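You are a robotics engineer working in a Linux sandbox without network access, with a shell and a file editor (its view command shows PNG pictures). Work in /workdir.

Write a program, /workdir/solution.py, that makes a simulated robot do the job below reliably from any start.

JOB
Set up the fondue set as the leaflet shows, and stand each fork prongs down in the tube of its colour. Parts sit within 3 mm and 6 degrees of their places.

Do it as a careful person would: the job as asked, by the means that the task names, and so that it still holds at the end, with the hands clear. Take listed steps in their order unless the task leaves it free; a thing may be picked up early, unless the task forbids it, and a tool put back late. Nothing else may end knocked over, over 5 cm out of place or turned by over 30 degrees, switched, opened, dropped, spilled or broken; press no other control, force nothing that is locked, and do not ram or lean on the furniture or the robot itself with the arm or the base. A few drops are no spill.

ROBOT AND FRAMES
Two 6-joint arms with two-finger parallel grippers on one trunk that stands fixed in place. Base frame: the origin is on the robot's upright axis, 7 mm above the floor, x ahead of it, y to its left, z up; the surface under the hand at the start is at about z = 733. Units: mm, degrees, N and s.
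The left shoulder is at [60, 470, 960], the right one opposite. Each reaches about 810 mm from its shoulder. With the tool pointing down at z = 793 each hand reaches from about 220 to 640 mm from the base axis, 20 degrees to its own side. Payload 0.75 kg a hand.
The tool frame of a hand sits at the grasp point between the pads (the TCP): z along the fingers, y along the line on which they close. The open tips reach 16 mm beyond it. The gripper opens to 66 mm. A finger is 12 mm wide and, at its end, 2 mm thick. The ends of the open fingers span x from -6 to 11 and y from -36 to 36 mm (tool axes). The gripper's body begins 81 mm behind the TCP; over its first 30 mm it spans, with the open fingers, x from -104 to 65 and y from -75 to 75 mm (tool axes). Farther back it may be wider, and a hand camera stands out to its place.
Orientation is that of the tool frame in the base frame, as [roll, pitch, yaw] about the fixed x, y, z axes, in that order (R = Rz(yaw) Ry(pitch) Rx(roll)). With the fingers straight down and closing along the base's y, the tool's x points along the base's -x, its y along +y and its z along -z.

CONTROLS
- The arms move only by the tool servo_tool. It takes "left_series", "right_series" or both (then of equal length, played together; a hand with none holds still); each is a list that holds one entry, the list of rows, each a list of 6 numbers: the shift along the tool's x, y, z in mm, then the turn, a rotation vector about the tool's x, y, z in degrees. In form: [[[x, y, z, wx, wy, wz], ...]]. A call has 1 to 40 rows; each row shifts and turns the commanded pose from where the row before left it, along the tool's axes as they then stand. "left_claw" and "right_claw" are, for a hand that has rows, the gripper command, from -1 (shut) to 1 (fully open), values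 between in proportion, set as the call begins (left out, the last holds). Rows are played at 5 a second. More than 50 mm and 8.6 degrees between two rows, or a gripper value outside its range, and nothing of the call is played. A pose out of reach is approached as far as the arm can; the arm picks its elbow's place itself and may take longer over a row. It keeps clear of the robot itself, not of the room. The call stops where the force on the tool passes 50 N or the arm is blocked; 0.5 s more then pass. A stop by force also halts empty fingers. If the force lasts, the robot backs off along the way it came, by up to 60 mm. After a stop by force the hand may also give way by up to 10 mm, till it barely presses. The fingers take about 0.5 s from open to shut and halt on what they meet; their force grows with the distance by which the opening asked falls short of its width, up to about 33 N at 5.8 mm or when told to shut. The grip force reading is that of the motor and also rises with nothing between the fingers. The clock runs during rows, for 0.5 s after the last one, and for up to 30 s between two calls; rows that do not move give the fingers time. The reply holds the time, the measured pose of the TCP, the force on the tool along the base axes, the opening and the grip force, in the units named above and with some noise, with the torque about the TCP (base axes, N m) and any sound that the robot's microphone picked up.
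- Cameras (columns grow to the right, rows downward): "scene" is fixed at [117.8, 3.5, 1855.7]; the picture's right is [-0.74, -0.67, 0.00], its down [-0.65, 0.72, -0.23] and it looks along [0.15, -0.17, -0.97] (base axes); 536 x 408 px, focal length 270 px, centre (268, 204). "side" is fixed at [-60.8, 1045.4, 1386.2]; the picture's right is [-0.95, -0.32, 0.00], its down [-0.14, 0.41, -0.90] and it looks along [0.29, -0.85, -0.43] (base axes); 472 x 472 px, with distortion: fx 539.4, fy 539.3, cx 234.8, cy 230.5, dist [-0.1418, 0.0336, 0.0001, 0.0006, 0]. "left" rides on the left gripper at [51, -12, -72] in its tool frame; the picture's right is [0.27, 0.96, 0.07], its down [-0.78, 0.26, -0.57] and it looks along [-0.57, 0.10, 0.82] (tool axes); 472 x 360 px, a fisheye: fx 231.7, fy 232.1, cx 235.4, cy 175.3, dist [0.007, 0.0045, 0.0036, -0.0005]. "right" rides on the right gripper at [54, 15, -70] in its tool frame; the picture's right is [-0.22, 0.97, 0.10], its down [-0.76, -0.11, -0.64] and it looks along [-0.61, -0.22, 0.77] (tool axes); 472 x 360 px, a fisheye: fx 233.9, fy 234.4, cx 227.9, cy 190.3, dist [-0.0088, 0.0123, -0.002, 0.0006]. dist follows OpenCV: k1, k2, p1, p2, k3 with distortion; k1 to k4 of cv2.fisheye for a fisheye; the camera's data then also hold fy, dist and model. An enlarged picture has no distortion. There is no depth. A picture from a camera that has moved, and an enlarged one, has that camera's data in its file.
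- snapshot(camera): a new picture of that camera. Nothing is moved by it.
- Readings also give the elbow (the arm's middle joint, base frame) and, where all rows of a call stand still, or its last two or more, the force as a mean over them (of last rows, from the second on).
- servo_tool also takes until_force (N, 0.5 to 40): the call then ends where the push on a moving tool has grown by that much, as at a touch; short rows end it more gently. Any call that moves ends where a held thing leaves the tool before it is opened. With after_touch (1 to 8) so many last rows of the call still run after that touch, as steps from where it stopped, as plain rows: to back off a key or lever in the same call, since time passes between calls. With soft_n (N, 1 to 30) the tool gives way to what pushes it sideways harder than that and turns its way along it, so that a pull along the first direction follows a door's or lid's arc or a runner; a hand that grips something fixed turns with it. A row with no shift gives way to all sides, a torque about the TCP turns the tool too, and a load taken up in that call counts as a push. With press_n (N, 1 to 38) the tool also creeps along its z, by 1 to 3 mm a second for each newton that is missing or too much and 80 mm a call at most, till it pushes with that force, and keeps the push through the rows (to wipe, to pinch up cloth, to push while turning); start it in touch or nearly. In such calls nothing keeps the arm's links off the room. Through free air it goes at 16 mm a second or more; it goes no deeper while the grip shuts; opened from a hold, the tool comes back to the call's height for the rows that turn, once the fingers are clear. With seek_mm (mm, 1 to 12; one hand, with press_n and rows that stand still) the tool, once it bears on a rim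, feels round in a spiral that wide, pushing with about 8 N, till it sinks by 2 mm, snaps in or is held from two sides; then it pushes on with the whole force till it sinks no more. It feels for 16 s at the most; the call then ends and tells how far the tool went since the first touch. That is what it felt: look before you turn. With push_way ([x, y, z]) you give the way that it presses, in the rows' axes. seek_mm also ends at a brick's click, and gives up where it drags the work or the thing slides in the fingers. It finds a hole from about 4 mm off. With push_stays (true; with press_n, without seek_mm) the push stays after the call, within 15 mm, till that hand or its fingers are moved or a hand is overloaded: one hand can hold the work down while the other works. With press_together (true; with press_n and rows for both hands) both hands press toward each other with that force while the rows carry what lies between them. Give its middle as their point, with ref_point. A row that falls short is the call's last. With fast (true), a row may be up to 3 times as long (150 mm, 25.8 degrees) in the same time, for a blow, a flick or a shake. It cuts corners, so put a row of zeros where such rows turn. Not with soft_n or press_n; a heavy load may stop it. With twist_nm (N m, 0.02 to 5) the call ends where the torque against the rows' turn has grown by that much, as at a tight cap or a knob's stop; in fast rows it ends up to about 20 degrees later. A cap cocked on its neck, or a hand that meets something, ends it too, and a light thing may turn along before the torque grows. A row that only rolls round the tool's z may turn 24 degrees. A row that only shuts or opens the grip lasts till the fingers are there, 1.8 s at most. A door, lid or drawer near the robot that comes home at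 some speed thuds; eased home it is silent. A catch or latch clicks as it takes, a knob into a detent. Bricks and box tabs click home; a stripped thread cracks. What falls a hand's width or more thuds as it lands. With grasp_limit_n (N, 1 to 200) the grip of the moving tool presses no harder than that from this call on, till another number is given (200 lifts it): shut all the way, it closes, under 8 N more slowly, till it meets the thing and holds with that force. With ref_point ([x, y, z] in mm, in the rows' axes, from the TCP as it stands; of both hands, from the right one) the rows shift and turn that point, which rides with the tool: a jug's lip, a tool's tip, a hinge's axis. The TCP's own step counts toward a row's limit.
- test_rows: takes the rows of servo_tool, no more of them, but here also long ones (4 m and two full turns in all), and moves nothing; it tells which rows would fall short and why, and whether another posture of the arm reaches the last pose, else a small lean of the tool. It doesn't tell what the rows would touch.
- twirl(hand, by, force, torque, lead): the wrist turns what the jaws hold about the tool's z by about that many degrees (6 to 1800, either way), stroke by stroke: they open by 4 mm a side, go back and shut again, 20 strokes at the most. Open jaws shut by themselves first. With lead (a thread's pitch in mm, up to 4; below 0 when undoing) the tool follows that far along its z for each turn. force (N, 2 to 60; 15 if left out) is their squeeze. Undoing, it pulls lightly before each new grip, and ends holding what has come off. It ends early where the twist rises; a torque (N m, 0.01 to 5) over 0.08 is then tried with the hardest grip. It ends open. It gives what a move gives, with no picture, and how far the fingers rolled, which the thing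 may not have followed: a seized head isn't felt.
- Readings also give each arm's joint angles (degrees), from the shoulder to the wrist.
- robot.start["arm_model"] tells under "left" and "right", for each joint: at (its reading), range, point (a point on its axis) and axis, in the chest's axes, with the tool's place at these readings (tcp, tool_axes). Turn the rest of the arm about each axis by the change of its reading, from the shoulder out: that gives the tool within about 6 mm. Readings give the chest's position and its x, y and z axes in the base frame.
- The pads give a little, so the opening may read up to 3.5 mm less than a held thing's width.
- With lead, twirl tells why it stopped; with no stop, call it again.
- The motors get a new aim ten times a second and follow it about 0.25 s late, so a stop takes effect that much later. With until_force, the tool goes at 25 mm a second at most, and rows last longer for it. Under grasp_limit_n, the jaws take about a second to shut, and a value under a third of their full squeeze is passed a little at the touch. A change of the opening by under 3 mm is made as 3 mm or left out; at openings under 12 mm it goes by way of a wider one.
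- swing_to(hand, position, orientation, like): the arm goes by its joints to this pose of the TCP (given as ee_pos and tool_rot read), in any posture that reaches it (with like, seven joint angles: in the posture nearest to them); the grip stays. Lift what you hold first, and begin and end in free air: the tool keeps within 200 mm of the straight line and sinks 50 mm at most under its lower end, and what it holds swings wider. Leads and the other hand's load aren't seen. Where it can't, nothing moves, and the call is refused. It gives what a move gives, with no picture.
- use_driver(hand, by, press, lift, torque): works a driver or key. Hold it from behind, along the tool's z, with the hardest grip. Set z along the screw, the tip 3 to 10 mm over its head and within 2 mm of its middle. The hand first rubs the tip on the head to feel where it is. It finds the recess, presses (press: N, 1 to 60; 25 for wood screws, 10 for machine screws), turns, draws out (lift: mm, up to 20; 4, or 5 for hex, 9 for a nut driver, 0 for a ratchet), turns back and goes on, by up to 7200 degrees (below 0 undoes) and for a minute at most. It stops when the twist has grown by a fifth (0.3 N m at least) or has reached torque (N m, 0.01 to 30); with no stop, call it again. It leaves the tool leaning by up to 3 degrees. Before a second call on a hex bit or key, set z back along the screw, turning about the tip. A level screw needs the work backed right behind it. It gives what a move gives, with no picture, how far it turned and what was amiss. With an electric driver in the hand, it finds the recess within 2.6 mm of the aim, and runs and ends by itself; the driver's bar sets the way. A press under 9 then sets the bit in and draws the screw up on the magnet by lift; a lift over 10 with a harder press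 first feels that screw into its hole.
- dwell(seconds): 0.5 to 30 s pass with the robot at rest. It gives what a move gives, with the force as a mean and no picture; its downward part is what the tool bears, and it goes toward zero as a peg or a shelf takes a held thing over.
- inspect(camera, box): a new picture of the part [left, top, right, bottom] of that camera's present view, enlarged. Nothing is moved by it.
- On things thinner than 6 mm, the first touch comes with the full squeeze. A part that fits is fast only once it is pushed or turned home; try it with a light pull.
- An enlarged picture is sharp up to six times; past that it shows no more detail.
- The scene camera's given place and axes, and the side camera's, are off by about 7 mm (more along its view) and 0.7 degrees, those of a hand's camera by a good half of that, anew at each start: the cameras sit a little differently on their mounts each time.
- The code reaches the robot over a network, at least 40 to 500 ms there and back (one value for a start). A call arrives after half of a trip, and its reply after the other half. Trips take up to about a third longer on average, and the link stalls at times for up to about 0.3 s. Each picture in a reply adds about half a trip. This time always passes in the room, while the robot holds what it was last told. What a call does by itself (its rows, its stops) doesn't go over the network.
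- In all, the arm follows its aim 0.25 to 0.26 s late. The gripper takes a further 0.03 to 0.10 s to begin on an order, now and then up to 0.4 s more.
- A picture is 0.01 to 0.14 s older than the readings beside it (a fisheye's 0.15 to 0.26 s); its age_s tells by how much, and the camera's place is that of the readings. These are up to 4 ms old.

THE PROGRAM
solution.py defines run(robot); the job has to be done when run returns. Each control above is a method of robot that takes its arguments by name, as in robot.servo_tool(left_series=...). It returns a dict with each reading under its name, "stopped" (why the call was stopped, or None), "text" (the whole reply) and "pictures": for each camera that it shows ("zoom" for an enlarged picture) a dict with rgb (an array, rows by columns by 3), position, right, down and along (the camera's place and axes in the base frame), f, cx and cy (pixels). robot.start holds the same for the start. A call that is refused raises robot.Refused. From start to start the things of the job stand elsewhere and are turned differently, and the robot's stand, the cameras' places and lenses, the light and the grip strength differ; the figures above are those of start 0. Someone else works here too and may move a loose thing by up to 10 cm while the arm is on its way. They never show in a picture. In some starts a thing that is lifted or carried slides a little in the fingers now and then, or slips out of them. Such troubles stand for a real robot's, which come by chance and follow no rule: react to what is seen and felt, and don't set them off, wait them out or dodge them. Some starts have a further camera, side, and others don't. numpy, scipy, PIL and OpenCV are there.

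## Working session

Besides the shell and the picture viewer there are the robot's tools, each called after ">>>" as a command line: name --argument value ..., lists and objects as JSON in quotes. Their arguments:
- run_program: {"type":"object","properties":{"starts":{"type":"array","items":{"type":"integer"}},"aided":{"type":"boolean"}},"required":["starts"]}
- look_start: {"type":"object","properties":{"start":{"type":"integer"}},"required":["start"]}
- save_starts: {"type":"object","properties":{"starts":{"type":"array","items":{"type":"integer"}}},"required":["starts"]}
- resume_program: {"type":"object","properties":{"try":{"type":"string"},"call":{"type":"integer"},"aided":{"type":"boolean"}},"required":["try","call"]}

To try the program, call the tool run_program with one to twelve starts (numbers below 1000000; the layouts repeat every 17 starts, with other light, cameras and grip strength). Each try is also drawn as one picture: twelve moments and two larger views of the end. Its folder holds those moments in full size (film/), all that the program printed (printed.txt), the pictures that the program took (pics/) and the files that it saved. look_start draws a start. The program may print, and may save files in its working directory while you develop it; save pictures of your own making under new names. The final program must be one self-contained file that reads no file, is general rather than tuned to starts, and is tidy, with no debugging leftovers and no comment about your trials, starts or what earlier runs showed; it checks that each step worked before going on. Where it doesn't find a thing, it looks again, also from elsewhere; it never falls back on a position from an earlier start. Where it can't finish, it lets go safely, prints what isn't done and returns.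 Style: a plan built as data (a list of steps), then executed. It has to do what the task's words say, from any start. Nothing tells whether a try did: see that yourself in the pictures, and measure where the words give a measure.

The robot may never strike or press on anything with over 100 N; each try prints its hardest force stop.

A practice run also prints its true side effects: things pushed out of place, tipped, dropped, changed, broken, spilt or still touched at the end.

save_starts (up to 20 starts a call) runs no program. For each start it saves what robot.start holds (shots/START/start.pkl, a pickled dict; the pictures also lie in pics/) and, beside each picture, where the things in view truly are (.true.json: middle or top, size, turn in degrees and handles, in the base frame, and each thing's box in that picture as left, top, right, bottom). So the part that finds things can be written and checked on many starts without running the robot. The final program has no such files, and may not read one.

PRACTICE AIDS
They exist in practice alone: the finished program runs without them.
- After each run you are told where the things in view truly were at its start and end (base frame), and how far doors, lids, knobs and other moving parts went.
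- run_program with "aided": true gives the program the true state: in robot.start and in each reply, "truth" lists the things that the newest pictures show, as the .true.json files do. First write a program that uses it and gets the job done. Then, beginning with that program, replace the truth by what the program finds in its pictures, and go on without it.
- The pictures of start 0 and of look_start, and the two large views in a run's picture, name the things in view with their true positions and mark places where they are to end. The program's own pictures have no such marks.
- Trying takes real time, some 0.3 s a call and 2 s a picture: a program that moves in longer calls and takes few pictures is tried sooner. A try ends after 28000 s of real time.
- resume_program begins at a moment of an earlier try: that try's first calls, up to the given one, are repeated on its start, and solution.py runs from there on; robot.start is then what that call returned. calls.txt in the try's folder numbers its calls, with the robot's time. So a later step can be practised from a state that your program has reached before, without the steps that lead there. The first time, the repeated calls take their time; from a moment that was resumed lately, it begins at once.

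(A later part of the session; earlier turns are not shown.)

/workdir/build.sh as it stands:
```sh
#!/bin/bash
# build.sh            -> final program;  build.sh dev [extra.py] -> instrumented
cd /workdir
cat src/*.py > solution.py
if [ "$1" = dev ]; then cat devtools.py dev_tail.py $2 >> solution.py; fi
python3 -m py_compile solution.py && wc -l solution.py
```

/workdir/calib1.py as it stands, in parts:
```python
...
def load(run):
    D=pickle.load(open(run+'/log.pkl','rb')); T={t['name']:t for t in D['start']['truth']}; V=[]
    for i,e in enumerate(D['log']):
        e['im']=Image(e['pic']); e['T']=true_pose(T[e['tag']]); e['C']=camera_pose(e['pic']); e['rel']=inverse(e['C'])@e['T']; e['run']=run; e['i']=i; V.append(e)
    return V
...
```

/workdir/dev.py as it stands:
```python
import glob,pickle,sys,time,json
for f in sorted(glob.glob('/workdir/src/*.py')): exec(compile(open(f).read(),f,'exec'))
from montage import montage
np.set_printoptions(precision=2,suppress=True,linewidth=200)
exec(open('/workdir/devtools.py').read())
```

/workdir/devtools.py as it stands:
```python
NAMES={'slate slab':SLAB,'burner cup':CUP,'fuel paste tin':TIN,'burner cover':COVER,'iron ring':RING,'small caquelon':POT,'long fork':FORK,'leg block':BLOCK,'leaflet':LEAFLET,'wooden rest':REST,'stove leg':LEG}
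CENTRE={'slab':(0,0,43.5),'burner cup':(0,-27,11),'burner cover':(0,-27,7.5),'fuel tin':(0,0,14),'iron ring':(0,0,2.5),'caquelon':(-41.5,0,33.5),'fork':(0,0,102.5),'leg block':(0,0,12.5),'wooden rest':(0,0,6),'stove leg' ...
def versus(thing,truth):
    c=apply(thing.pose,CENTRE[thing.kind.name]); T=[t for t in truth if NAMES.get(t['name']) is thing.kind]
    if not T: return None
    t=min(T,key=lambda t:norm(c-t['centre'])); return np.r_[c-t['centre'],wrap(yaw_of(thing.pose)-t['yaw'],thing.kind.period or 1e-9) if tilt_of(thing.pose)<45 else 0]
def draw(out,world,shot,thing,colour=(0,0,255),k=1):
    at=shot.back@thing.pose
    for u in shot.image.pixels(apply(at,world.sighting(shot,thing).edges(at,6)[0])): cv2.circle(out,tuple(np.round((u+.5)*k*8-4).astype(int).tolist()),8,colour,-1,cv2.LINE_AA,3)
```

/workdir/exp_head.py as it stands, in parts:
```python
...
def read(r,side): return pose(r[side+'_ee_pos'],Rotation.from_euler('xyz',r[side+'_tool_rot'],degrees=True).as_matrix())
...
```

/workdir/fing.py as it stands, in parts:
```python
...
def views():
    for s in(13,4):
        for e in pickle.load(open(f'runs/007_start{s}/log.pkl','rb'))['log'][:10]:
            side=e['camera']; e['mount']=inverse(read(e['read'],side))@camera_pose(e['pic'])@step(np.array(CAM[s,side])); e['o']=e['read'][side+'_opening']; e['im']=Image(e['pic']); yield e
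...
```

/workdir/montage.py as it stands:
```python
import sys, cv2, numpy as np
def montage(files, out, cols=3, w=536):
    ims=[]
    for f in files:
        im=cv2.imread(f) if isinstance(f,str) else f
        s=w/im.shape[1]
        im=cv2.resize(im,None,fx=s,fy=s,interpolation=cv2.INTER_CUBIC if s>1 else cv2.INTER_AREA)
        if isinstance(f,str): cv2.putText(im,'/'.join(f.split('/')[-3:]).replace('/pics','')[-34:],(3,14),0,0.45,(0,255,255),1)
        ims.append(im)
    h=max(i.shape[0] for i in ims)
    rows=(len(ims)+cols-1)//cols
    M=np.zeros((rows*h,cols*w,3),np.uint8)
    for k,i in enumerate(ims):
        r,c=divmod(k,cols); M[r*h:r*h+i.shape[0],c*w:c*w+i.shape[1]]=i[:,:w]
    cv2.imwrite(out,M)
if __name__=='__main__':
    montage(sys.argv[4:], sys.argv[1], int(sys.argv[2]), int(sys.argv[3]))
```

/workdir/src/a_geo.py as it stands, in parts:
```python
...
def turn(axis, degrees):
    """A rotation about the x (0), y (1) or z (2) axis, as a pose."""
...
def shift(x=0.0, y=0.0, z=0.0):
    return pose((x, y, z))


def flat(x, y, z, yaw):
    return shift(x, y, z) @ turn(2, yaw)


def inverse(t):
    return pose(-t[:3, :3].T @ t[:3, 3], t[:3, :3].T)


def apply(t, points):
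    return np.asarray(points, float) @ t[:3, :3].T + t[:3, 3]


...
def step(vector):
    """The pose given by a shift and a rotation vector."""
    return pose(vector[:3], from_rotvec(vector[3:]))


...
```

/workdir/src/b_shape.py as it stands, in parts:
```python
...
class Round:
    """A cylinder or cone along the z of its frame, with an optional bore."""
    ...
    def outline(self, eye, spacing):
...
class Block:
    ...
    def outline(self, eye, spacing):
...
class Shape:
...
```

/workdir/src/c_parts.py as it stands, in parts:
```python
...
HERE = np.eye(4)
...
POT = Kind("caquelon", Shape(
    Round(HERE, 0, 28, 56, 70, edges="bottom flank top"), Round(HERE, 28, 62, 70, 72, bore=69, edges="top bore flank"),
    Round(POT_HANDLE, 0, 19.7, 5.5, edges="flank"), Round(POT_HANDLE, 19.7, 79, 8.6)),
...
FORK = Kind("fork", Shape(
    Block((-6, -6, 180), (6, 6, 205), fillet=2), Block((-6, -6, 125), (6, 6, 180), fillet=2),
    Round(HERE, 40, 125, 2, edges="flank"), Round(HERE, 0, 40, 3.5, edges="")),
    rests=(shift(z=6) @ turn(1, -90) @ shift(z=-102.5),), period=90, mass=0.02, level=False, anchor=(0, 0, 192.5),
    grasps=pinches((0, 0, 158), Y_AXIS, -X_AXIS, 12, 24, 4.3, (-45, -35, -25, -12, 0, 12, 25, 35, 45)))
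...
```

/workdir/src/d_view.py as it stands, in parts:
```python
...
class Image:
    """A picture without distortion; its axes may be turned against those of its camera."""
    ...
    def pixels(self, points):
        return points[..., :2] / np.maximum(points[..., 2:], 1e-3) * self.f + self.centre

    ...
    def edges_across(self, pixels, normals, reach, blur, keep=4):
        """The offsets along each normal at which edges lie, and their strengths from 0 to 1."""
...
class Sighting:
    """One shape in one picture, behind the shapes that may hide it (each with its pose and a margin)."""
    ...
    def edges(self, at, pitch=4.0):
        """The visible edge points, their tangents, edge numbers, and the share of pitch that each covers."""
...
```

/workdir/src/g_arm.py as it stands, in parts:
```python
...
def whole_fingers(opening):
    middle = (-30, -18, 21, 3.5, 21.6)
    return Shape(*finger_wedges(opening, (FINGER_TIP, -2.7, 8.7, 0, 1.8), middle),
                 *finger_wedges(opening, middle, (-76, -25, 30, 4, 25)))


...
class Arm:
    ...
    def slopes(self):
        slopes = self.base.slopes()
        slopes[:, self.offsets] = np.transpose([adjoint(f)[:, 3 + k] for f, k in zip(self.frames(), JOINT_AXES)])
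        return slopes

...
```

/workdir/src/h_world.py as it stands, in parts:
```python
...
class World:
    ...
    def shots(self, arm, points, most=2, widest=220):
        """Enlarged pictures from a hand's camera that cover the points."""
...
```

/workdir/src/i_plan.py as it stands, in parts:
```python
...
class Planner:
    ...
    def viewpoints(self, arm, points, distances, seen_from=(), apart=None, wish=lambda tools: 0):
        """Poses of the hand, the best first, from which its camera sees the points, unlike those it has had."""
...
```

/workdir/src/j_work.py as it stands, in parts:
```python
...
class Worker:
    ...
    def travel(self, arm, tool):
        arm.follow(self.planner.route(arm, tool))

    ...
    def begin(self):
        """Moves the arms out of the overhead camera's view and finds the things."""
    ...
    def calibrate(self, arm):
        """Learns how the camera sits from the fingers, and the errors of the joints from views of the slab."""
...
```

```bash
cd /workdir && sed -n '/#238    hover/,$p' runs/016_start4/log.txt | grep -v -E 'straight|creep' | cut -c1-135 | head -90; sed -n '/MOVE caquelon/,$p' runs/016_start4/log.txt | grep -E 'creep|straight' | cut -c1-100 | sed -n '1,26p'
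```

```text
  392 #238    hover 4 [-0.7  0.3  3.4]
  394 #239    sink [-0.8  0.4 -0.3]
  395 #240    grip 0 -> 25.9 31.7
  398 #241    mass 0.13
  398 #242    pic 54 iron ring score 0.81 len 378 d [ 1.2 -0.7  0.  -0.3 -0.   0.3] 
  398 #242    iron ring tilt 3.4 true [ -86.7 -190.    62.5] yaw -168 tilt 3 belief-true [-2.5  2.5  0.2]
  401 #243    travel left err [-2.5 -3.   0.6] q [-68  56  61  29  45 -69] open 25.9
  401 #245    pic 55 iron ring score 0.82 len 90 d [ 0.1 -0.  -0.   0.   0.  -0. ] 
  401 #245    pic 56 iron ring score 0.78 len 351 d [-0. -0. -0. -0. -0.  0.] 
  401 #245    iron ring tilt 1.0 true [  11.4 -183.1   28.5] yaw -168 tilt 1 belief-true [-3.7  0.7 -0.5]
  407 #248    hover 2.5 [-0.8  0.4  1.7]
  408 #250    sink [-0.3 -0.6 -0.1]
  411 #252    grip 39.9 -> 38.4 0.0
  413 #254    pic 57 iron ring score 0.82 len 151 d [-0.3 -0.3  1.1  1.2  0.   0.6] 
  413 #254    iron ring tilt 0.3 true [   6.6 -181.9    2.5] yaw -166 tilt 0 belief-true [-2.6  1.1 -0.2]
  413 #254 MOVE iron ring right cost 2.7 grasp 141 final real 476
  421 #255    travel left err [-0.2 -0.1  3. ] q [ 51 -16 103  -3  93  -2] open 39.8
  426 #256    travel right err [-0.7  1.3  0.5] q [ 37  31 102  15  63  50] open 43.7
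  426 #258    pic 58 iron ring score 0.78 len 231 d [-0.2  0.9 -0.7  0.2  0.1 -0.2] 
  426 #258    pic 59 iron ring score 0.68 len 254 d [ 0.4 -0.3  0.3  0.3 -0.   0. ] 
  426 #258    iron ring tilt 0.6 true [   6.6 -181.9    2.5] yaw -166 tilt 0 belief-true [-2.8  0.6 -0.4]
  433 #262    hover 13 [-0.4 -0.1 12.6]
  433 #264    pic 60 iron ring score 0.78 len 259 d [ 0.5 -0.4  0.8 -0.1 -0.2 -0. ] 
  433 #264    pic 61 iron ring score 0.69 len 143 d [-0.2  0.2 -0.   0.   0.   0. ] 
  433 #264    iron ring tilt 0.5 true [   6.6 -181.9    2.5] yaw -166 tilt 0 belief-true [-2.7  0.6 -0.2]
  437 #267    hover 4 [ 0.1 -0.9  3.8]
  438 #268    sink [-0.   0.6  0.7]
  440 #269    grip 0 -> 25.9 32.0
  442 #270    mass 0.15
  442 #272    pic 62 iron ring score 0.83 len 197 d [ 3.2 -1.6 -0.1 -0.  -0.2  2.9] 
  442 #272    pic 63 iron ring score 0.73 len 63 d [ 0.   0.   0.1 -0.1 -0.2  0. ] 
  442 #272    iron ring tilt 1.6 true [   0.1 -184.6   56.5] yaw -164 tilt 1 belief-true [-3.6  0.4 -0. ]
  447 #273    travel right err [1.9 0.9 3.6] q [ 31  29  86  17  56 120] open 25.9
  447 #275    pic 64 slab score 0.57 len 613 d [-0.2  0.3 -0.1 -0.1  0.  -0.4] 
  447 #275    pic 65 slab score 0.61 len 1089 d [ 0.1 -0.   0.3 -0.  -0.   0. ] 
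  447 #275    pic 64 iron ring score 0.80 len 146 d [ 0.1  0.  -0.3 -0.3 -0.6  0.2] 
  447 #275    pic 65 iron ring score 0.80 len 528 d [-0. -0. -0.  0.  0. -0.] 
  447 #275    iron ring tilt 1.0 true [-46.6  -0.2 135.5] yaw 121 tilt 1 belief-true [ 0.4  0.9 -0.1]
  453 #278    hover 15 [ 1.   0.5 14.6]
  453 #280    pic 66 slab score 0.56 len 484 d [ 0.2 -0.3 -0.2 -0.1 -0.1 -0.1] 
  453 #280    pic 67 slab score 0.62 len 733 d [ 0.   0.1  0.1 -0.  -0.   0. ] 
  453 #280    pic 66 iron ring score 0.81 len 146 d [ 0.1 -0.1 -0.2 -0.1 -0.5  0.1] 
  453 #280    pic 67 iron ring score 0.81 len 526 d [-0. -0. -0.  0. -0. -0.] 
  453 #280    iron ring tilt 1.2 true [-45.7   0.2 112.5] yaw 121 tilt 1 belief-true [ 0.2  0.7 -0.6]
  457 #283    hover 11.5 [ 0.5  0.2 10.9]
  465 #287    sink [3.6 2.7 8. ]
  468 #290    hover 15 [ 0.1  0.3 14.5]
  468 #292    pic 68 slab score 0.54 len 462 d [-0.8  0.7  0.4  0.1  0.1 -0.1] 
  468 #292    pic 69 slab score 0.60 len 750 d [ 0.1 -0.   0.2 -0.  -0.  -0. ] 
  468 #292    pic 68 iron ring score 0.82 len 168 d [ 0.   0.1 -0.8  3.8  4.3  0.4] 
  468 #292    pic 69 iron ring score 0.82 len 533 d [ 0.  -0.1  0.1  0.2  0.2 -0. ] 
  468 #292    iron ring tilt 4.9 true [-45.3  -0.8 112.5] yaw 121 tilt 5 belief-true [ 0.4  0.5 -1. ]
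  476 #299    hover 11.5 [-0.4  0.5 11.7]
  482 #304    sink [1.7 0.4 2.2]
  484 #306    grip 39.9 -> 39.8 0.1
  486 #309    pic 70 slab score 0.59 len 526 d [ 0.  -0.8 -0.4 -0.2 -0.  -0. ] 
  486 #309    pic 71 slab score 0.58 len 518 d [-0.   0.1 -0.  -0.   0.   0. ] 
  486 #309    pic 70 iron ring score 0.81 len 353 d [-0.6  1.2 -0.3  0.6 -0.5  0.3] 
  486 #309    pic 71 iron ring score 0.78 len 579 d [ 0.  -0.   0.   0.   0.2 -0.1] 
  486 #309    iron ring tilt 0.5 true [-44.   -1.3  99.5] yaw 121 tilt 0 belief-true [-0.4  0.9 -0.5]
  486 #309 MOVE caquelon right cost 0.0 grasp 94 final real 595
  491 #310    travel right err [-3.   0.1 -1.3] q [-13  46  62  -4  75 113] open 24.0
  491 #311    pic 72 caquelon score 0.61 len 614 d [ 0.2 -3.3  3.   0.4  0.2 -3. ] 
  491 #311    caquelon tilt 0.3 true [360.3 123.6  33.5] yaw 142 tilt 0 belief-true [ 1.2 -3.   2.4]
  501 #318    hover 13 [-0.   0.5 11.8]
  501 #320    pic 73 caquelon score 0.68 len 343 d [ 0.7  1.2 -0.2  0.3  0.  -0.7] 
  501 #320    pic 74 caquelon score 0.66 len 40 d [ 0.   0.3 -0.4  0.2 -0.1 -0.3] 
  501 #320    caquelon tilt 0.5 true [360.3 123.6  33.5] yaw 142 tilt 0 belief-true [ 0.6 -3.2  2.1]
  504 #322    hover 4 [-0.1  0.3  5.3]
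  506 #324    sink [-0.4 -0.3  0.4]
  508 #325    grip 0 -> 3.1 32.1
  510 #326    mass 0.10
  510 #328    pic 75 caquelon score 0.50 len 240 d [ 2.5 -3.1 -6.3 -3.4 -2.9 -0.1] 
  510 #328    pic 76 caquelon score 0.00 len 0 d [-0.  0. -0.  0.  0.  0.] MISS
  510 #328    caquelon tilt 3.8 true [360.3 123.6  86.5] yaw 142 tilt 5 belief-true [ 0.1 -3.7  3.1]
  522 #330    travel right err [-0.5 -1.7 -4.7] q [ 38  31  73  -5  75 -55] open 2.9
  522 #332    pic 77 slab score 0.00 len 0 d [-0. -0. -0.  0.  0.  0.] MISS
  522 #332    pic 78 slab score 0.63 len 1414 d [-0.2  0.3 -0.2  0.1  0.  -0.1] 
  522 #332    pic 77 iron ring score 0.57 len 79 d [ 0.1  0.1  0.1 -0.   0.   0. ] 
  522 #332    pic 78 iron ring score 0.65 len 295 d [ 0.1 -0.2 -0.   0.1  0.1 -0. ] 
  522 #332    pic 77 caquelon score 0.66 len 393 d [-0.1 -0.8 -0.9 -1.3 -0.2 -0. ] 
  522 #332    pic 78 caquelon score 0.68 len 665 d [ 0.  0. -0.  0. -0. -0.] 
  522 #332    caquelon tilt 1.7 true [-84.1  -4.2 154.5] yaw 4 tilt 1 belief-true [-0.1  2.5  4.2]
  527 #334    hover 11 [-0.1 -0.9 10.4]
  527 #336    pic 79 slab score 0.00 len 0 d [-0. -0.  0.  0.  0.  0.] MISS
  527 #336    pic 80 slab score 0.61 len 1230 d [ 0.2  0.1 -0.1  0.  -0.  -0.1] 
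  527 #336    pic 79 iron ring score 0.68 len 101 d [-0.  -0.1  0.   0.1 -0.   0. ] 
  527 #336    pic 80 iron ring score 0.65 len 297 d [ 0. -0. -0. -0.  0. -0.] 
  527 #336    pic 79 caquelon score 0.60 len 427 d [-0.   0.  -0.1 -0.   0.   0. ] 
  527 #336    pic 80 caquelon score 0.63 len 663 d [-0.   0.  -0.1  0.  -0.   0. ] 
  494 #312      creep err [-5.1  1.9 -2.8] 1.0 sl -+00-+ open 24.0
  496 #313      creep err [-1.9  0.6  0.2] 0.1 sl 0+0--- open 24.0
  496 #314      creep err [-3.1  0.5 -1.4] 0.2 sl 000--+ open 24.0
  498 #315      creep err [-1.4  0.8 -3.4] 0.6 sl 000+-+ open 24.0
  499 #316      creep err [-3.7  1.  -3.4] 0.1 sl 00--++ open 24.0
  500 #317      creep err [-2.9  0.4 -0.9] 0.2 sl 00-0++ open 24.0
  501 #318      creep err [-0.   0.5 -0.4] 0.7 sl 000+-+ open 24.0
  504 #321      creep err [-0.2 -0.1  1.7] 1.0 sl 0+0--+ open 24.0
  504 #322      creep err [-0.1  0.3  1.3] 0.9 sl 0+0+-- open 24.0
  505 #323      creep err [ 1.5 -0.8  2.3] 1.4 sl 0+0--+ open 24.0
  506 #324      creep err [-0.4 -0.3  0.4] 1.1 sl 0+0+++ open 24.0
  510 #326      straight err [-1.5  1.1 15.2] 0.4 open 2.9
  525 #333      creep err [ 1.2 -1.9  3.5] 0.3 sl 00+0-0 open 2.9
  527 #334      creep err [-0.1 -0.9 -0.6] 0.7 sl 00++-- open 2.9
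  528 #337      creep err [-0.  -0.5 -1.5] 1.0 sl 00++-+ open 2.9
  530 #338      creep err [ 0.7 -0.1 -1.3] 1.2 sl 000+-+ open 2.9
  531 #339      creep err [2.5 1.1 5.5] 1.4 sl 0+0+-- open 2.9
  532 #340      creep err [2.  0.8 7.2] 1.1 sl 0+00+0 open 2.9
  534 #341      creep err [2.8 1.2 9.2] 1.0 sl 0+0000 open 2.9
  536 #342      creep err [ 0.6  1.  -2.6] 0.8 sl 0-0++- open 2.9
  537 #343      creep err [-1.6 -0.8 -3.2] 0.5 sl 0-0-+- open 2.9
  538 #344      creep err [-0.1 -1.  -2.5] 0.5 sl 0-0--+ open 2.9
  539 #345      creep err [-0.3 -1.3 -1. ] 0.5 sl 0-0+-+ open 2.9
  541 #348      creep err [ 0.2 -0.7 -2.2] 0.5 sl 0+0+-- open 2.9
  542 #349      creep err [-0.6 -0.2 -1. ] 0.4 sl 0-0++- open 2.9
  544 #350      creep err [0.6 1.7 5.2] 0.8 sl 0+00-0 open 2.9
```

```bash
cd /workdir && R=runs/016_start4 && python3 montage.py v/m.png 4 380 $R/o072.jpg $R/o073.jpg $R/o075.jpg $R/o077.jpg $R/o078.jpg $R/o067.jpg $R/o069.jpg $R/o071.jpg $R/o028.jpg $R/o029.jpg $R/o024.jpg $R/o018.jpg; sed -n '/#283    hover/,/#304    sink/p' $R/log.txt | grep -E 'creep' | cut -c1-80; cat shapes_dev.py | head -5; ls runs/016_start4
```

```text
  459 #284      creep err [3.3 1.9 4.8] 1.5 sl 00++-- open 25.9
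  461 #285      creep err [4.8 3.1 8.7] 2.5 sl 00++-- open 25.9
  463 #286      creep err [3.5 2.5 9.6] 1.9 sl 0+0-++ open 25.9
  465 #287      creep err [ 3.6  2.7 11.8] 1.8 sl 0+0-++ open 25.9
  466 #288      creep err [-0.5 -0.4 -3.2] 1.0 sl 0-0-++ open 25.9
  467 #289      creep err [-0.1 -0.7 -1.5] 0.9 sl 0-0-+- open 25.9
  468 #290      creep err [ 0.1  0.3 -0.5] 1.3 sl 0-0+0- open 25.9
  470 #293      creep err [ 1. -1.  2.] 0.4 sl --++-- open 25.9
  471 #294      creep err [1.9 0.5 2.7] 0.9 sl 00++-- open 25.9
  472 #295      creep err [1.7 0.1 2.1] 0.9 sl 00++-- open 25.9
  473 #296      creep err [-0.2 -0.7 -0.3] 0.7 sl 00++-- open 25.9
  474 #297      creep err [-0.4  1.2  0.5] 1.0 sl 000+-- open 25.9
  475 #298      creep err [0.3 1.3 0.4] 1.1 sl 000--+ open 25.9
  476 #299      creep err [-0.4  0.5 -0.4] 0.9 sl 000-++ open 25.9
  477 #300      creep err [1.7 0.8 3.9] 1.3 sl 0+00-- open 25.9
  479 #301      creep err [ 0.7 -0.1  2. ] 0.6 sl 0+0000 open 25.9
  480 #302      creep err [ 0.7 -0.2  2. ] 0.7 sl 0+0++- open 25.9
  481 #303      creep err [ 0.7 -0.2  3.9] 0.7 sl 0+0+-- open 25.9
  482 #304      creep err [1.7 0.4 6.2] 0.9 sl 0+0+-- open 25.9
I4=np.eye(4)
P0=dict(sl_h=12,seat_x=-45,seat_r=38.5,seat_in=35.3,seat_h=6,so_R=66,so_r=10,so_in=6.5,so_h=20,tu_x=112,tu_y=22.5,tu_Y=67.5,tu_r=8,tu_in=5.5,col_r=9.5,col_z=73,tu_top=87,
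 cup_in=30.5,cup_h=22,cs_z=16,cs_t=1.5,cs_w=3,cg_0=50,cg_z=16,cg_t=5,cg_w=6,
 cv_h=13,cv_in=13,cv_R=22,cv_r=3.4,vs_z=10,vs_t=1.5,vs_w=3,vg_0=50,vg_z=10,vg_t=5,vg_w=6,
 tin_r=29.5,tin_h=28,tin_b=27.3,
calls.txt
film
film.png
log.txt
o002.jpg
o003.jpg
o004.jpg
o005.jpg
o006.jpg
o007.jpg
o008.jpg
o009.jpg
o010.jpg
o011.jpg
o012.jpg
o013.jpg
o014.jpg
o015.jpg
o016.jpg
o017.jpg
o018.jpg
o019.jpg
o020.jpg
o021.jpg
o022.jpg
o023.jpg
o024.jpg
o025.jpg
o026.jpg
o027.jpg
o028.jpg
o029.jpg
o030.jpg
o031.jpg
o032.jpg
o033.jpg
o034.jpg
o035.jpg
o036.jpg
o037.jpg
o038.jpg
o039.jpg
o040.jpg
o041.jpg
o042.jpg
o043.jpg
o044.jpg
o045.jpg
o046.jpg
o047.jpg
o048.jpg
o049.jpg
o050.jpg
o051.jpg
o052.jpg
o053.jpg
o054.jpg
o055.jpg
o056.jpg
o057.jpg
o058.jpg
o059.jpg
o060.jpg
o061.jpg
o062.jpg
o063.jpg
o064.jpg
o065.jpg
o066.jpg
o067.jpg
o068.jpg
o069.jpg
o070.jpg
o071.jpg
o072.jpg
o073.jpg
o074.jpg
o075.jpg
o077.jpg
o078.jpg
o079.jpg
o080.jpg
o081.jpg
o082.jpg
o083.jpg
o084.jpg
o085.jpg
o086.jpg
pics
printed.txt
shots.pkl
solution.py
```

View /workdir/v/m.png

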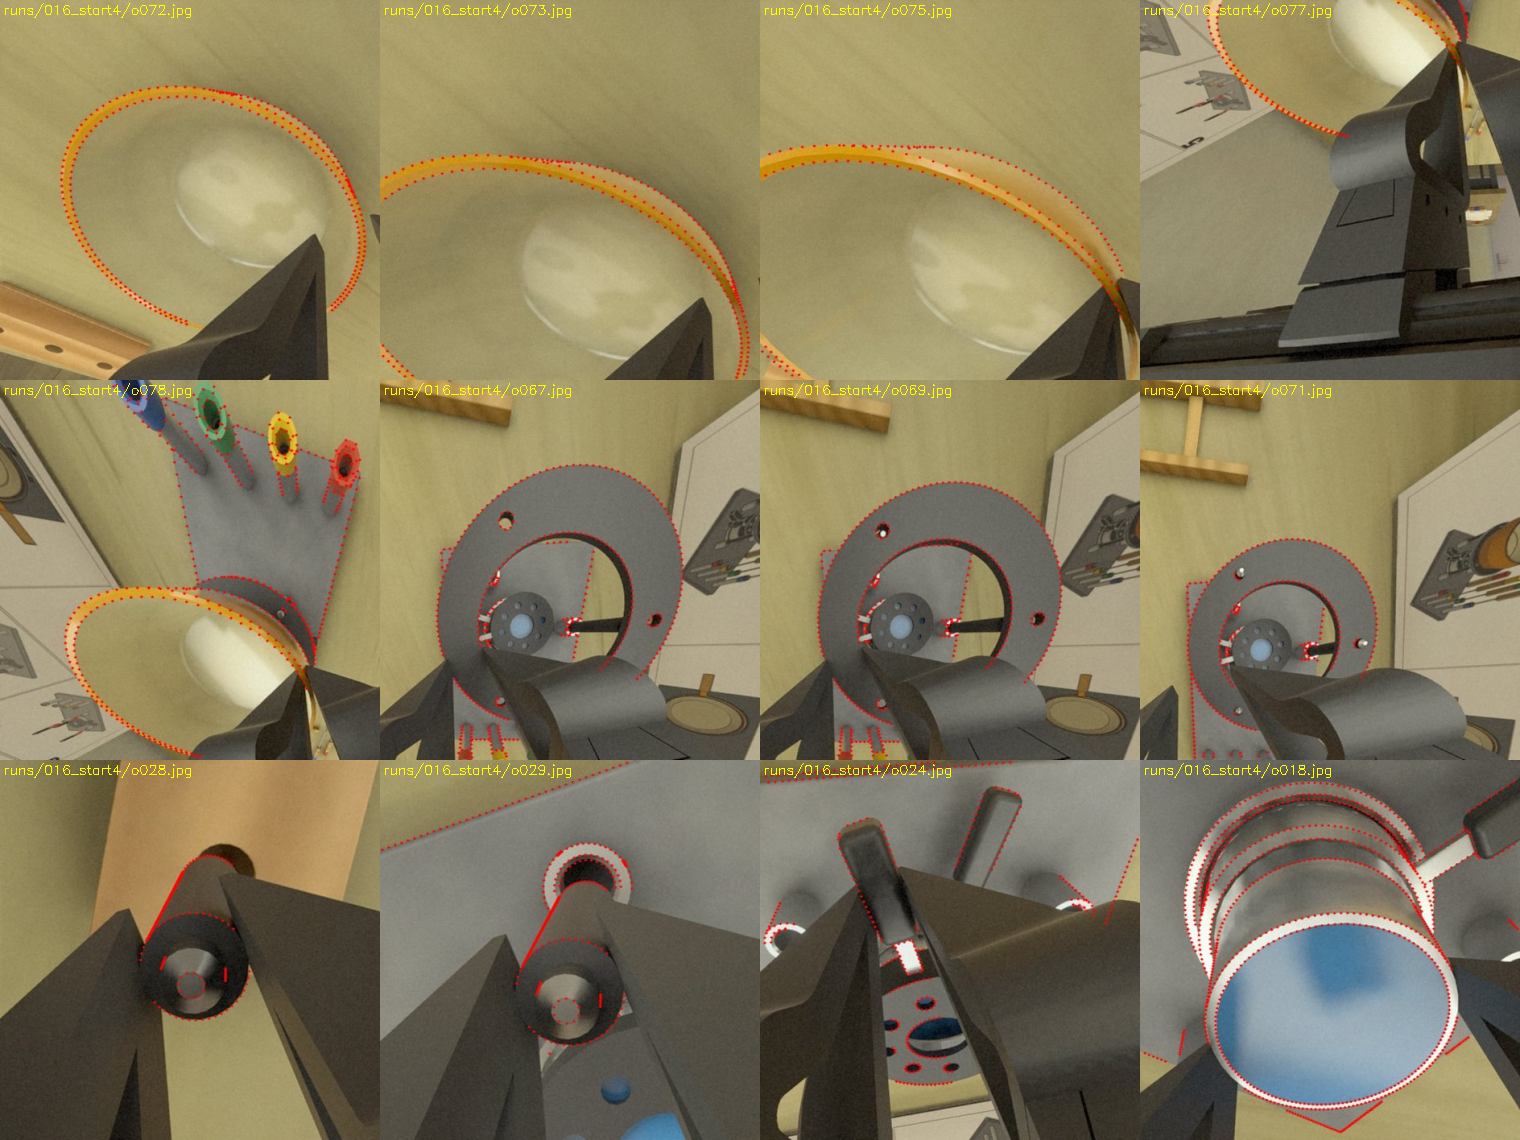

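```bash
cd /workdir && cat > x_views.py <<'EOF'
def experiment(robot):
    k=Worker(robot); k.begin(); w=k.world; out=[]
    for arm,thing,n,dist in((w.arms[1],w.forks[1],4,(90,130)),(w.arms[0],w.pot,7,(150,200))):
        k.calibrate(arm); seen=[]; pts=apply(thing.pose,thing.kind.points)
        for i in range(n):
            v=k.planner.viewpoints(arm,pts[::10],dist,seen,thing,(lambda t:-6*t[:,2,2]**-0*(t[:,2,2]+1)) if i%2 else lambda t:0)
            k.travel(arm,v[0]); seen.append(arm.joints)
            for sh in w.shots(arm,pts,1)+w.shots(arm,pts[apply(inverse(thing.pose),pts)[:,2]<45] if thing.kind is FORK else pts[apply(inverse(thing.pose),pts)[:,0]<-60],1):
                out.append(dict(kind=thing.kind.name,pic=dict(rgb=sh.image.rgb,f=sh.image.f,cx=sh.image.centre[0]+.5,cy=sh.image.centre[1]+.5),back=sh.back,pose=thing.pose,table=w.table.pose,hand=arm.hand.pose,opening=arm.opening))
    pickle.dump(out,open('views.pkl','wb'))
EOF
./build.sh dev x_views.py
```

```text
1813 solution.py
```

>>> run_program --starts '[7]'

```text
start 7: the program ran to its end; ended at 130 s after 64 calls; force stops 0; side effects: none; picture: runs/017_start7/film.png
truly, at the start (base frame, mm): slate slab middle [634.0, -161.0, 782.0], turned -107.0 degrees; burner cup middle [452.0, -151.0, 750.0], turned -100.0 degrees; fuel paste tin middle [441.0, -282.0, 753.0], turned -127.0 degrees; burner cover middle [443.0, -8.0, 746.0], turned 160.0 degrees; stove leg middle [404.0, -379.0, 788.0], turned -172.0 degrees; stove leg middle [421.0, -418.0, 788.0], turned -131.0 degrees; stove leg middle [438.0, -456.0, 788.0], turned -89.0 degrees; iron ring middle [656.0, 147.0, 753.0], turned 92.0 degrees; small caquelon middle [594.0, -505.0, 772.0], turned 93.0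 degrees; long fork middle [456.0, 189.0, 745.0], turned -103.0 degrees; long fork middle [500.0, 160.0, 745.0], turned -94.0 degrees; long fork middle [534.0, 99.0, 745.0], turned -92.0 degrees; long fork middle [412.0, 184.0, 745.0], turned -91.0 degrees; leg block middle [421.0, -418.0, 751.0], turned -67.0 degrees
truly, at the end (base frame, mm): slate slab middle [634.0, -161.0, 782.0], turned -107.0 degrees; burner cup middle [452.0, -151.0, 750.0], turned -100.0 degrees; fuel paste tin middle [441.0, -282.0, 753.0], turned -127.0 degrees; burner cover middle [443.0, -8.0, 746.0], turned 160.0 degrees; stove leg middle [404.0, -379.0, 788.0], turned -172.0 degrees; stove leg middle [421.0, -418.0, 788.0], turned -131.0 degrees; stove leg middle [438.0, -456.0, 788.0], turned -89.0 degrees; iron ring middle [656.0, 147.0, 753.0], turned 92.0 degrees; small caquelon middle [594.0, -505.0, 772.0], turned 93.0 degrees; long fork middle [456.0, 189.0, 745.0], turned -103.0 degrees; long fork middle [500.0, 160.0, 745.0], turned -94.0 degrees; long fork middle [534.0, 99.0, 745.0], turned -92.0 degrees; long fork middle [412.0, 184.0, 745.0], turned -91.0 degrees; leg block middle [421.0, -418.0, 751.0], turned -67.0 degrees; pear middle [922.0, -819.0, 788.0], turned -52.0 degrees; leaflet middle [902.0, -255.0, 871.0], turned -84.0 degrees
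```

```bash
cd /workdir && cat > t_v.py <<'EOF'
exec(open('dev.py').read())
V=pickle.load(open('runs/017_start7/views.pkl','rb')); ims=[]
for i,v in enumerate(V):
    im=np.ascontiguousarray((255*(v['pic']['rgb'][...,::-1]/255.)**.7).astype('u1')); cv2.putText(im,str(i),(5,25),0,.8,(0,0,255),2); ims.append(cv2.resize(im,(300,300),interpolation=cv2.INTER_AREA))
print(len(ims),V[0]['pic']['rgb'].shape); ims=[ims[i] for i in(1,3,5,7,8,10,12,14,16,18,20,9,11,15,19)]
cv2.imwrite('v/m.png',np.vstack([np.hstack(ims[i:i+5]) for i in(0,5,10)]))
EOF
python3 t_v.py
```

```text
22 (472, 472, 3)
```

View /workdir/v/m.png

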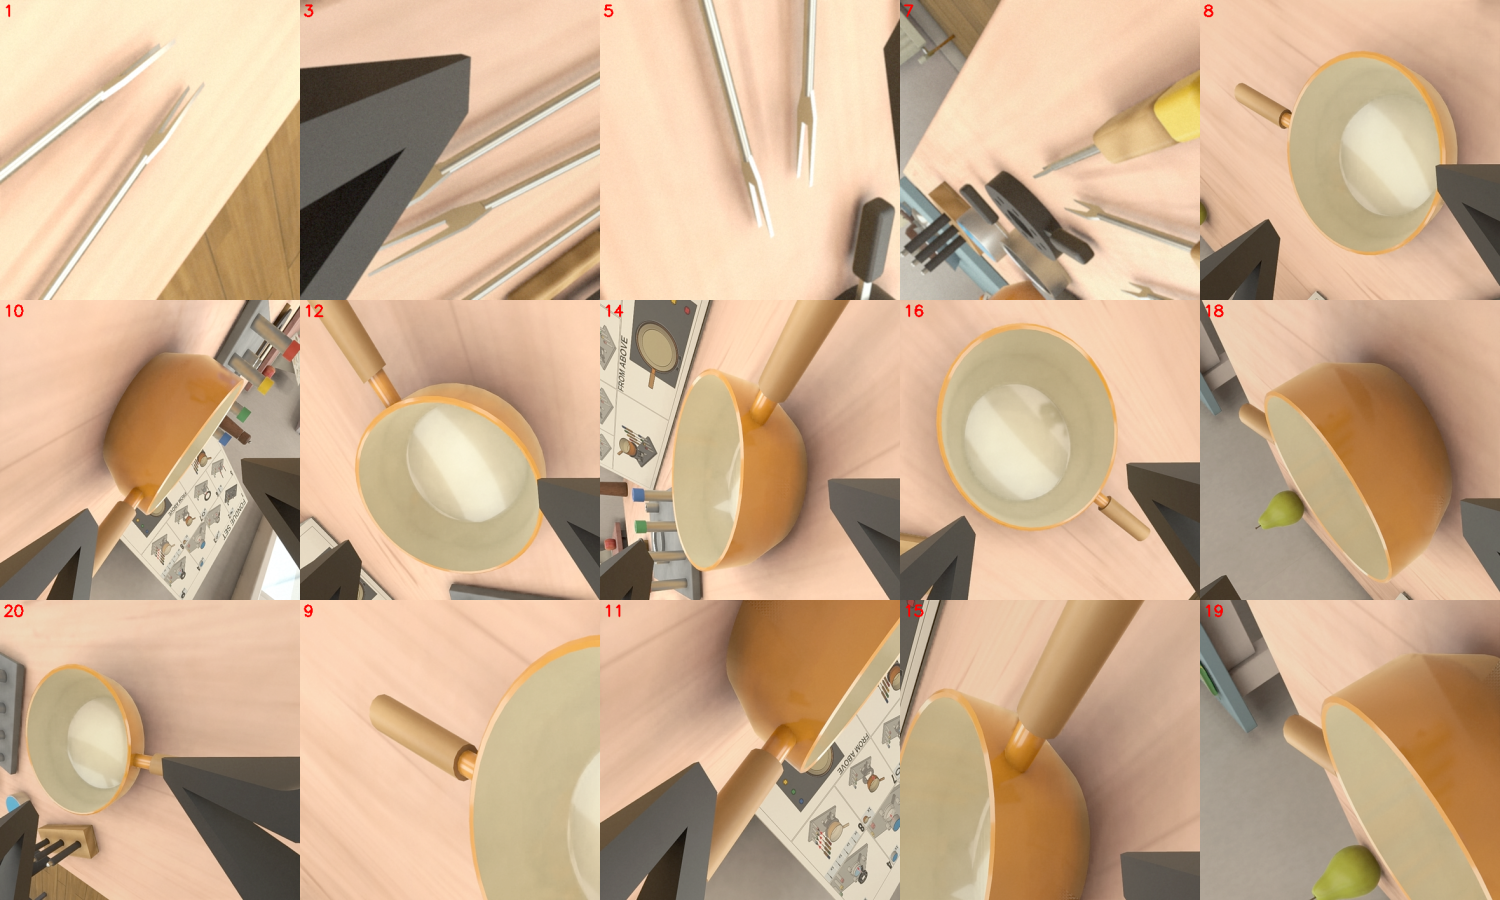

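```bash
cd /workdir && cat > t_pot.py <<'EOF'
exec(open('dev.py').read())
from scipy.optimize import least_squares
from scipy.spatial import cKDTree
V=[v for v in pickle.load(open('runs/017_start7/views.pkl','rb')) if v['kind']=='caquelon']
for v in V: v['im']=Image(v['pic'])
P=dict(r0=52,zk=28,rk=68,zt=62,rt=72,bore=69,rf=48,zf=4,hz=48.2,ha=84.1,hn=19.7,hr=5.5,hl=79,hR=8.6); N=list(P); x0=np.array(list(P.values()),float)
def shape(x):
    p=dict(zip(N,x)); H=shift(-70,0,p['hz'])@turn(1,-p['ha'])
    return Shape(Round(HERE,0,p['zk'],p['r0'],p['rk'],bore=p['rf']+12,edges='bottom flank top'),Round(HERE,p['zk'],p['zt'],p['rk'],p['rt'],bore=p['bore'],edges='top bore flank'),Round(HERE,0,p['zf'],p['rf'],edges='top'),Round(H,0,p['hn'],p['hr'],edges='flank'),Round(H,p['hn'],p['hl'],p['hR']))
def at(x,i): return V[i]['back']@(lambda c:c@step(x[len(N)+4+6*(i//2):][:6])@inverse(c))(inverse(V[i]['back']))@V[i]['pose']@flat(*x[len(N):len(N)+4])
x=np.r_[x0,np.zeros(4+3*len(V))]; prior=np.r_[np.full(len(N),5),3,3,.4,3,np.tile([.5,.5,.5,.25,.25,.25],len(V)//2)]; xp=x.copy()
for reach in(9,6,4,3,2):
    M=[]
    for i,v in enumerate(V):
        A=at(x,i); S=Sighting(v['im'],shape(x),[(whole_fingers(66),v['back']@v['hand'],1.)]); p,t,n,c=S.edges(A,9); pix,nor,_=S.slopes(A,p,t)
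        o,s=v['im'].edges_across(pix,nor,reach,.8); k=(s[:,0]>.35)&(np.abs(o[:,0])<reach); M.append((pix[k]+o[k,:1]*nor[k],nor[k],p[k]))
    def res(x):
        sh=shape(x); R=[(x-xp)/prior]
        for i,v in enumerate(V):
            A=at(x,i); p,t,n=sh.outline(inverse(A)[:3,3],1.5); j=cKDTree(p).query(M[i][2])[1]; pix,nor,_=Sighting(v['im'],sh).slopes(A,p[j],t[j])
            d=((M[i][0]-pix)*nor).sum(1)*np.sign((nor*M[i][1]).sum(1))/(.3*reach); R.append(.5*d/(1+d*d)**.25)
        return np.concatenate(R)
    x=least_squares(res,x,diff_step=None,max_nfev=5,x_scale=prior,jac=lambda x:(lambda r:np.transpose([(res(x+np.eye(len(x))[k]*.02*prior[k])-r)/(.02*prior[k]) for k in range(len(x))]))(res(x))).x
    print(reach,dict(zip(N,np.round(x,1).tolist())),x[len(N):len(N)+4])
ims=[]
for i,v in enumerate(V):
    im=cv2.resize(np.ascontiguousarray((255*(v['pic']['rgb'][...,::-1]/255.)**.7).astype('u1')),None,fx=1,fy=1); A=at(x,i); S=Sighting(v['im'],shape(x),[(whole_fingers(66),v['back']@v['hand'],1.)])
    for u in v['im'].pixels(apply(A,S.edges(A,9)[0])): cv2.circle(im,tuple(np.round(u*8).astype(int).tolist()),8,(255,0,0),-1,cv2.LINE_AA,3)
    ims.append(im)
cv2.imwrite('v/m.png',np.vstack([np.hstack([ims[i] for i in r]) for r in((2,4,6),(8,10,1))]))
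EOF
time python3 t_pot.py
```

```text
9 {'r0': 55.6, 'zk': 24.7, 'rk': 70.3, 'zt': 62.3, 'rt': 72.7, 'bore': 70.8, 'rf': 55.1, 'zf': -0.4, 'hz': 48.1, 'ha': 84.3, 'hn': 21.9, 'hr': 5.6, 'hl': 82.3, 'hR': 8.8} [ 0.1  -0.65 -0.17  0.12]
6 {'r0': 56.6, 'zk': 26.7, 'rk': 71.2, 'zt': 63.3, 'rt': 73.5, 'bore': 71.0, 'rf': 56.4, 'zf': -0.8, 'hz': 49.3, 'ha': 84.5, 'hn': 22.3, 'hr': 5.7, 'hl': 82.6, 'hR': 8.9} [ 0.51 -0.83 -0.88 -0.07]
4 {'r0': 57.0, 'zk': 28.1, 'rk': 71.5, 'zt': 63.7, 'rt': 73.9, 'bore': 70.9, 'rf': 56.5, 'zf': -0.5, 'hz': 49.6, 'ha': 84.4, 'hn': 22.2, 'hr': 5.8, 'hl': 82.7, 'hR': 8.9} [ 0.81 -1.07 -1.12 -0.11]
3 {'r0': 57.2, 'zk': 29.0, 'rk': 71.8, 'zt': 63.9, 'rt': 74.1, 'bore': 70.9, 'rf': 56.7, 'zf': -0.4, 'hz': 49.8, 'ha': 84.4, 'hn': 22.3, 'hr': 5.8, 'hl': 82.7, 'hR': 8.9} [ 1.16 -1.1  -1.27 -0.05]
2 {'r0': 57.2, 'zk': 29.2, 'rk': 71.8, 'zt': 64.0, 'rt': 74.1, 'bore': 70.9, 'rf': 56.7, 'zf': -0.3, 'hz': 49.9, 'ha': 84.5, 'hn': 22.3, 'hr': 5.9, 'hl': 82.8, 'hR': 8.9} [ 1.17 -1.08 -1.27 -0.04]
real	0m13.841s
user	0m15.388s
sys	0m0.166s
```

View /workdir/v/m.png

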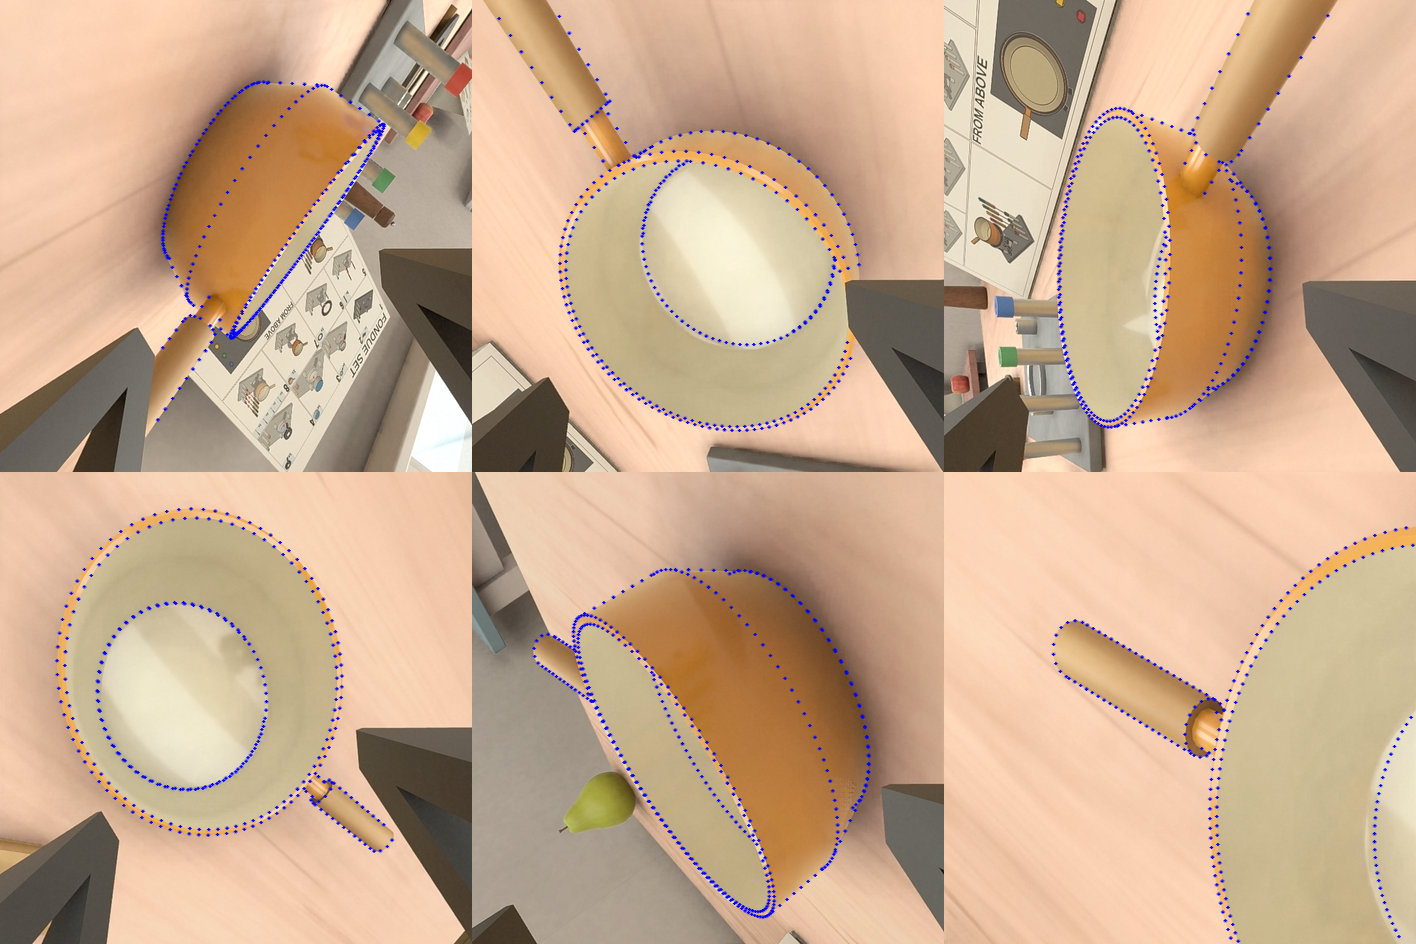

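```bash
cd /workdir && sed -i "s/^P=dict(r0=52.*hR=8.6);/P=dict(r0=57,zk=27,rk=71.5,zt=64,rt=74,bore=71,rf=57,zf=4,hz=49.9,ha=84.5,hn=22.3,hr=6,hl=82.8,hR=9);/; s/for reach in(9,6,4,3,2)/for reach in(7,5,4,3,2)/; s/x=np.r_\[x0,np.zeros(4+3\*len(V))\];/x=np.r_[x0,1.1,-1.1,-1.2,0,np.zeros(3*len(V))];/" t_pot.py && python3 t_pot.py | tail -2 && python3 -c "
import cv2,numpy as np
a=cv2.imread('v/m.png'); cv2.imwrite('v/m.png',np.hstack([a[:472,472:944],a[472:,:472],a[472:,472:944]]))"
```

```text
3 {'r0': 56.5, 'zk': 30.0, 'rk': 71.8, 'zt': 64.7, 'rt': 74.1, 'bore': 70.9, 'rf': 54.5, 'zf': 8.6, 'hz': 50.6, 'ha': 84.4, 'hn': 22.3, 'hr': 5.8, 'hl': 82.8, 'hR': 8.9} [ 0.9  -1.61 -2.09 -0.09]
2 {'r0': 56.5, 'zk': 30.0, 'rk': 71.8, 'zt': 64.7, 'rt': 74.1, 'bore': 70.9, 'rf': 54.5, 'zf': 8.6, 'hz': 50.6, 'ha': 84.4, 'hn': 22.3, 'hr': 5.8, 'hl': 82.8, 'hR': 8.9} [ 0.9  -1.61 -2.09 -0.09]
```

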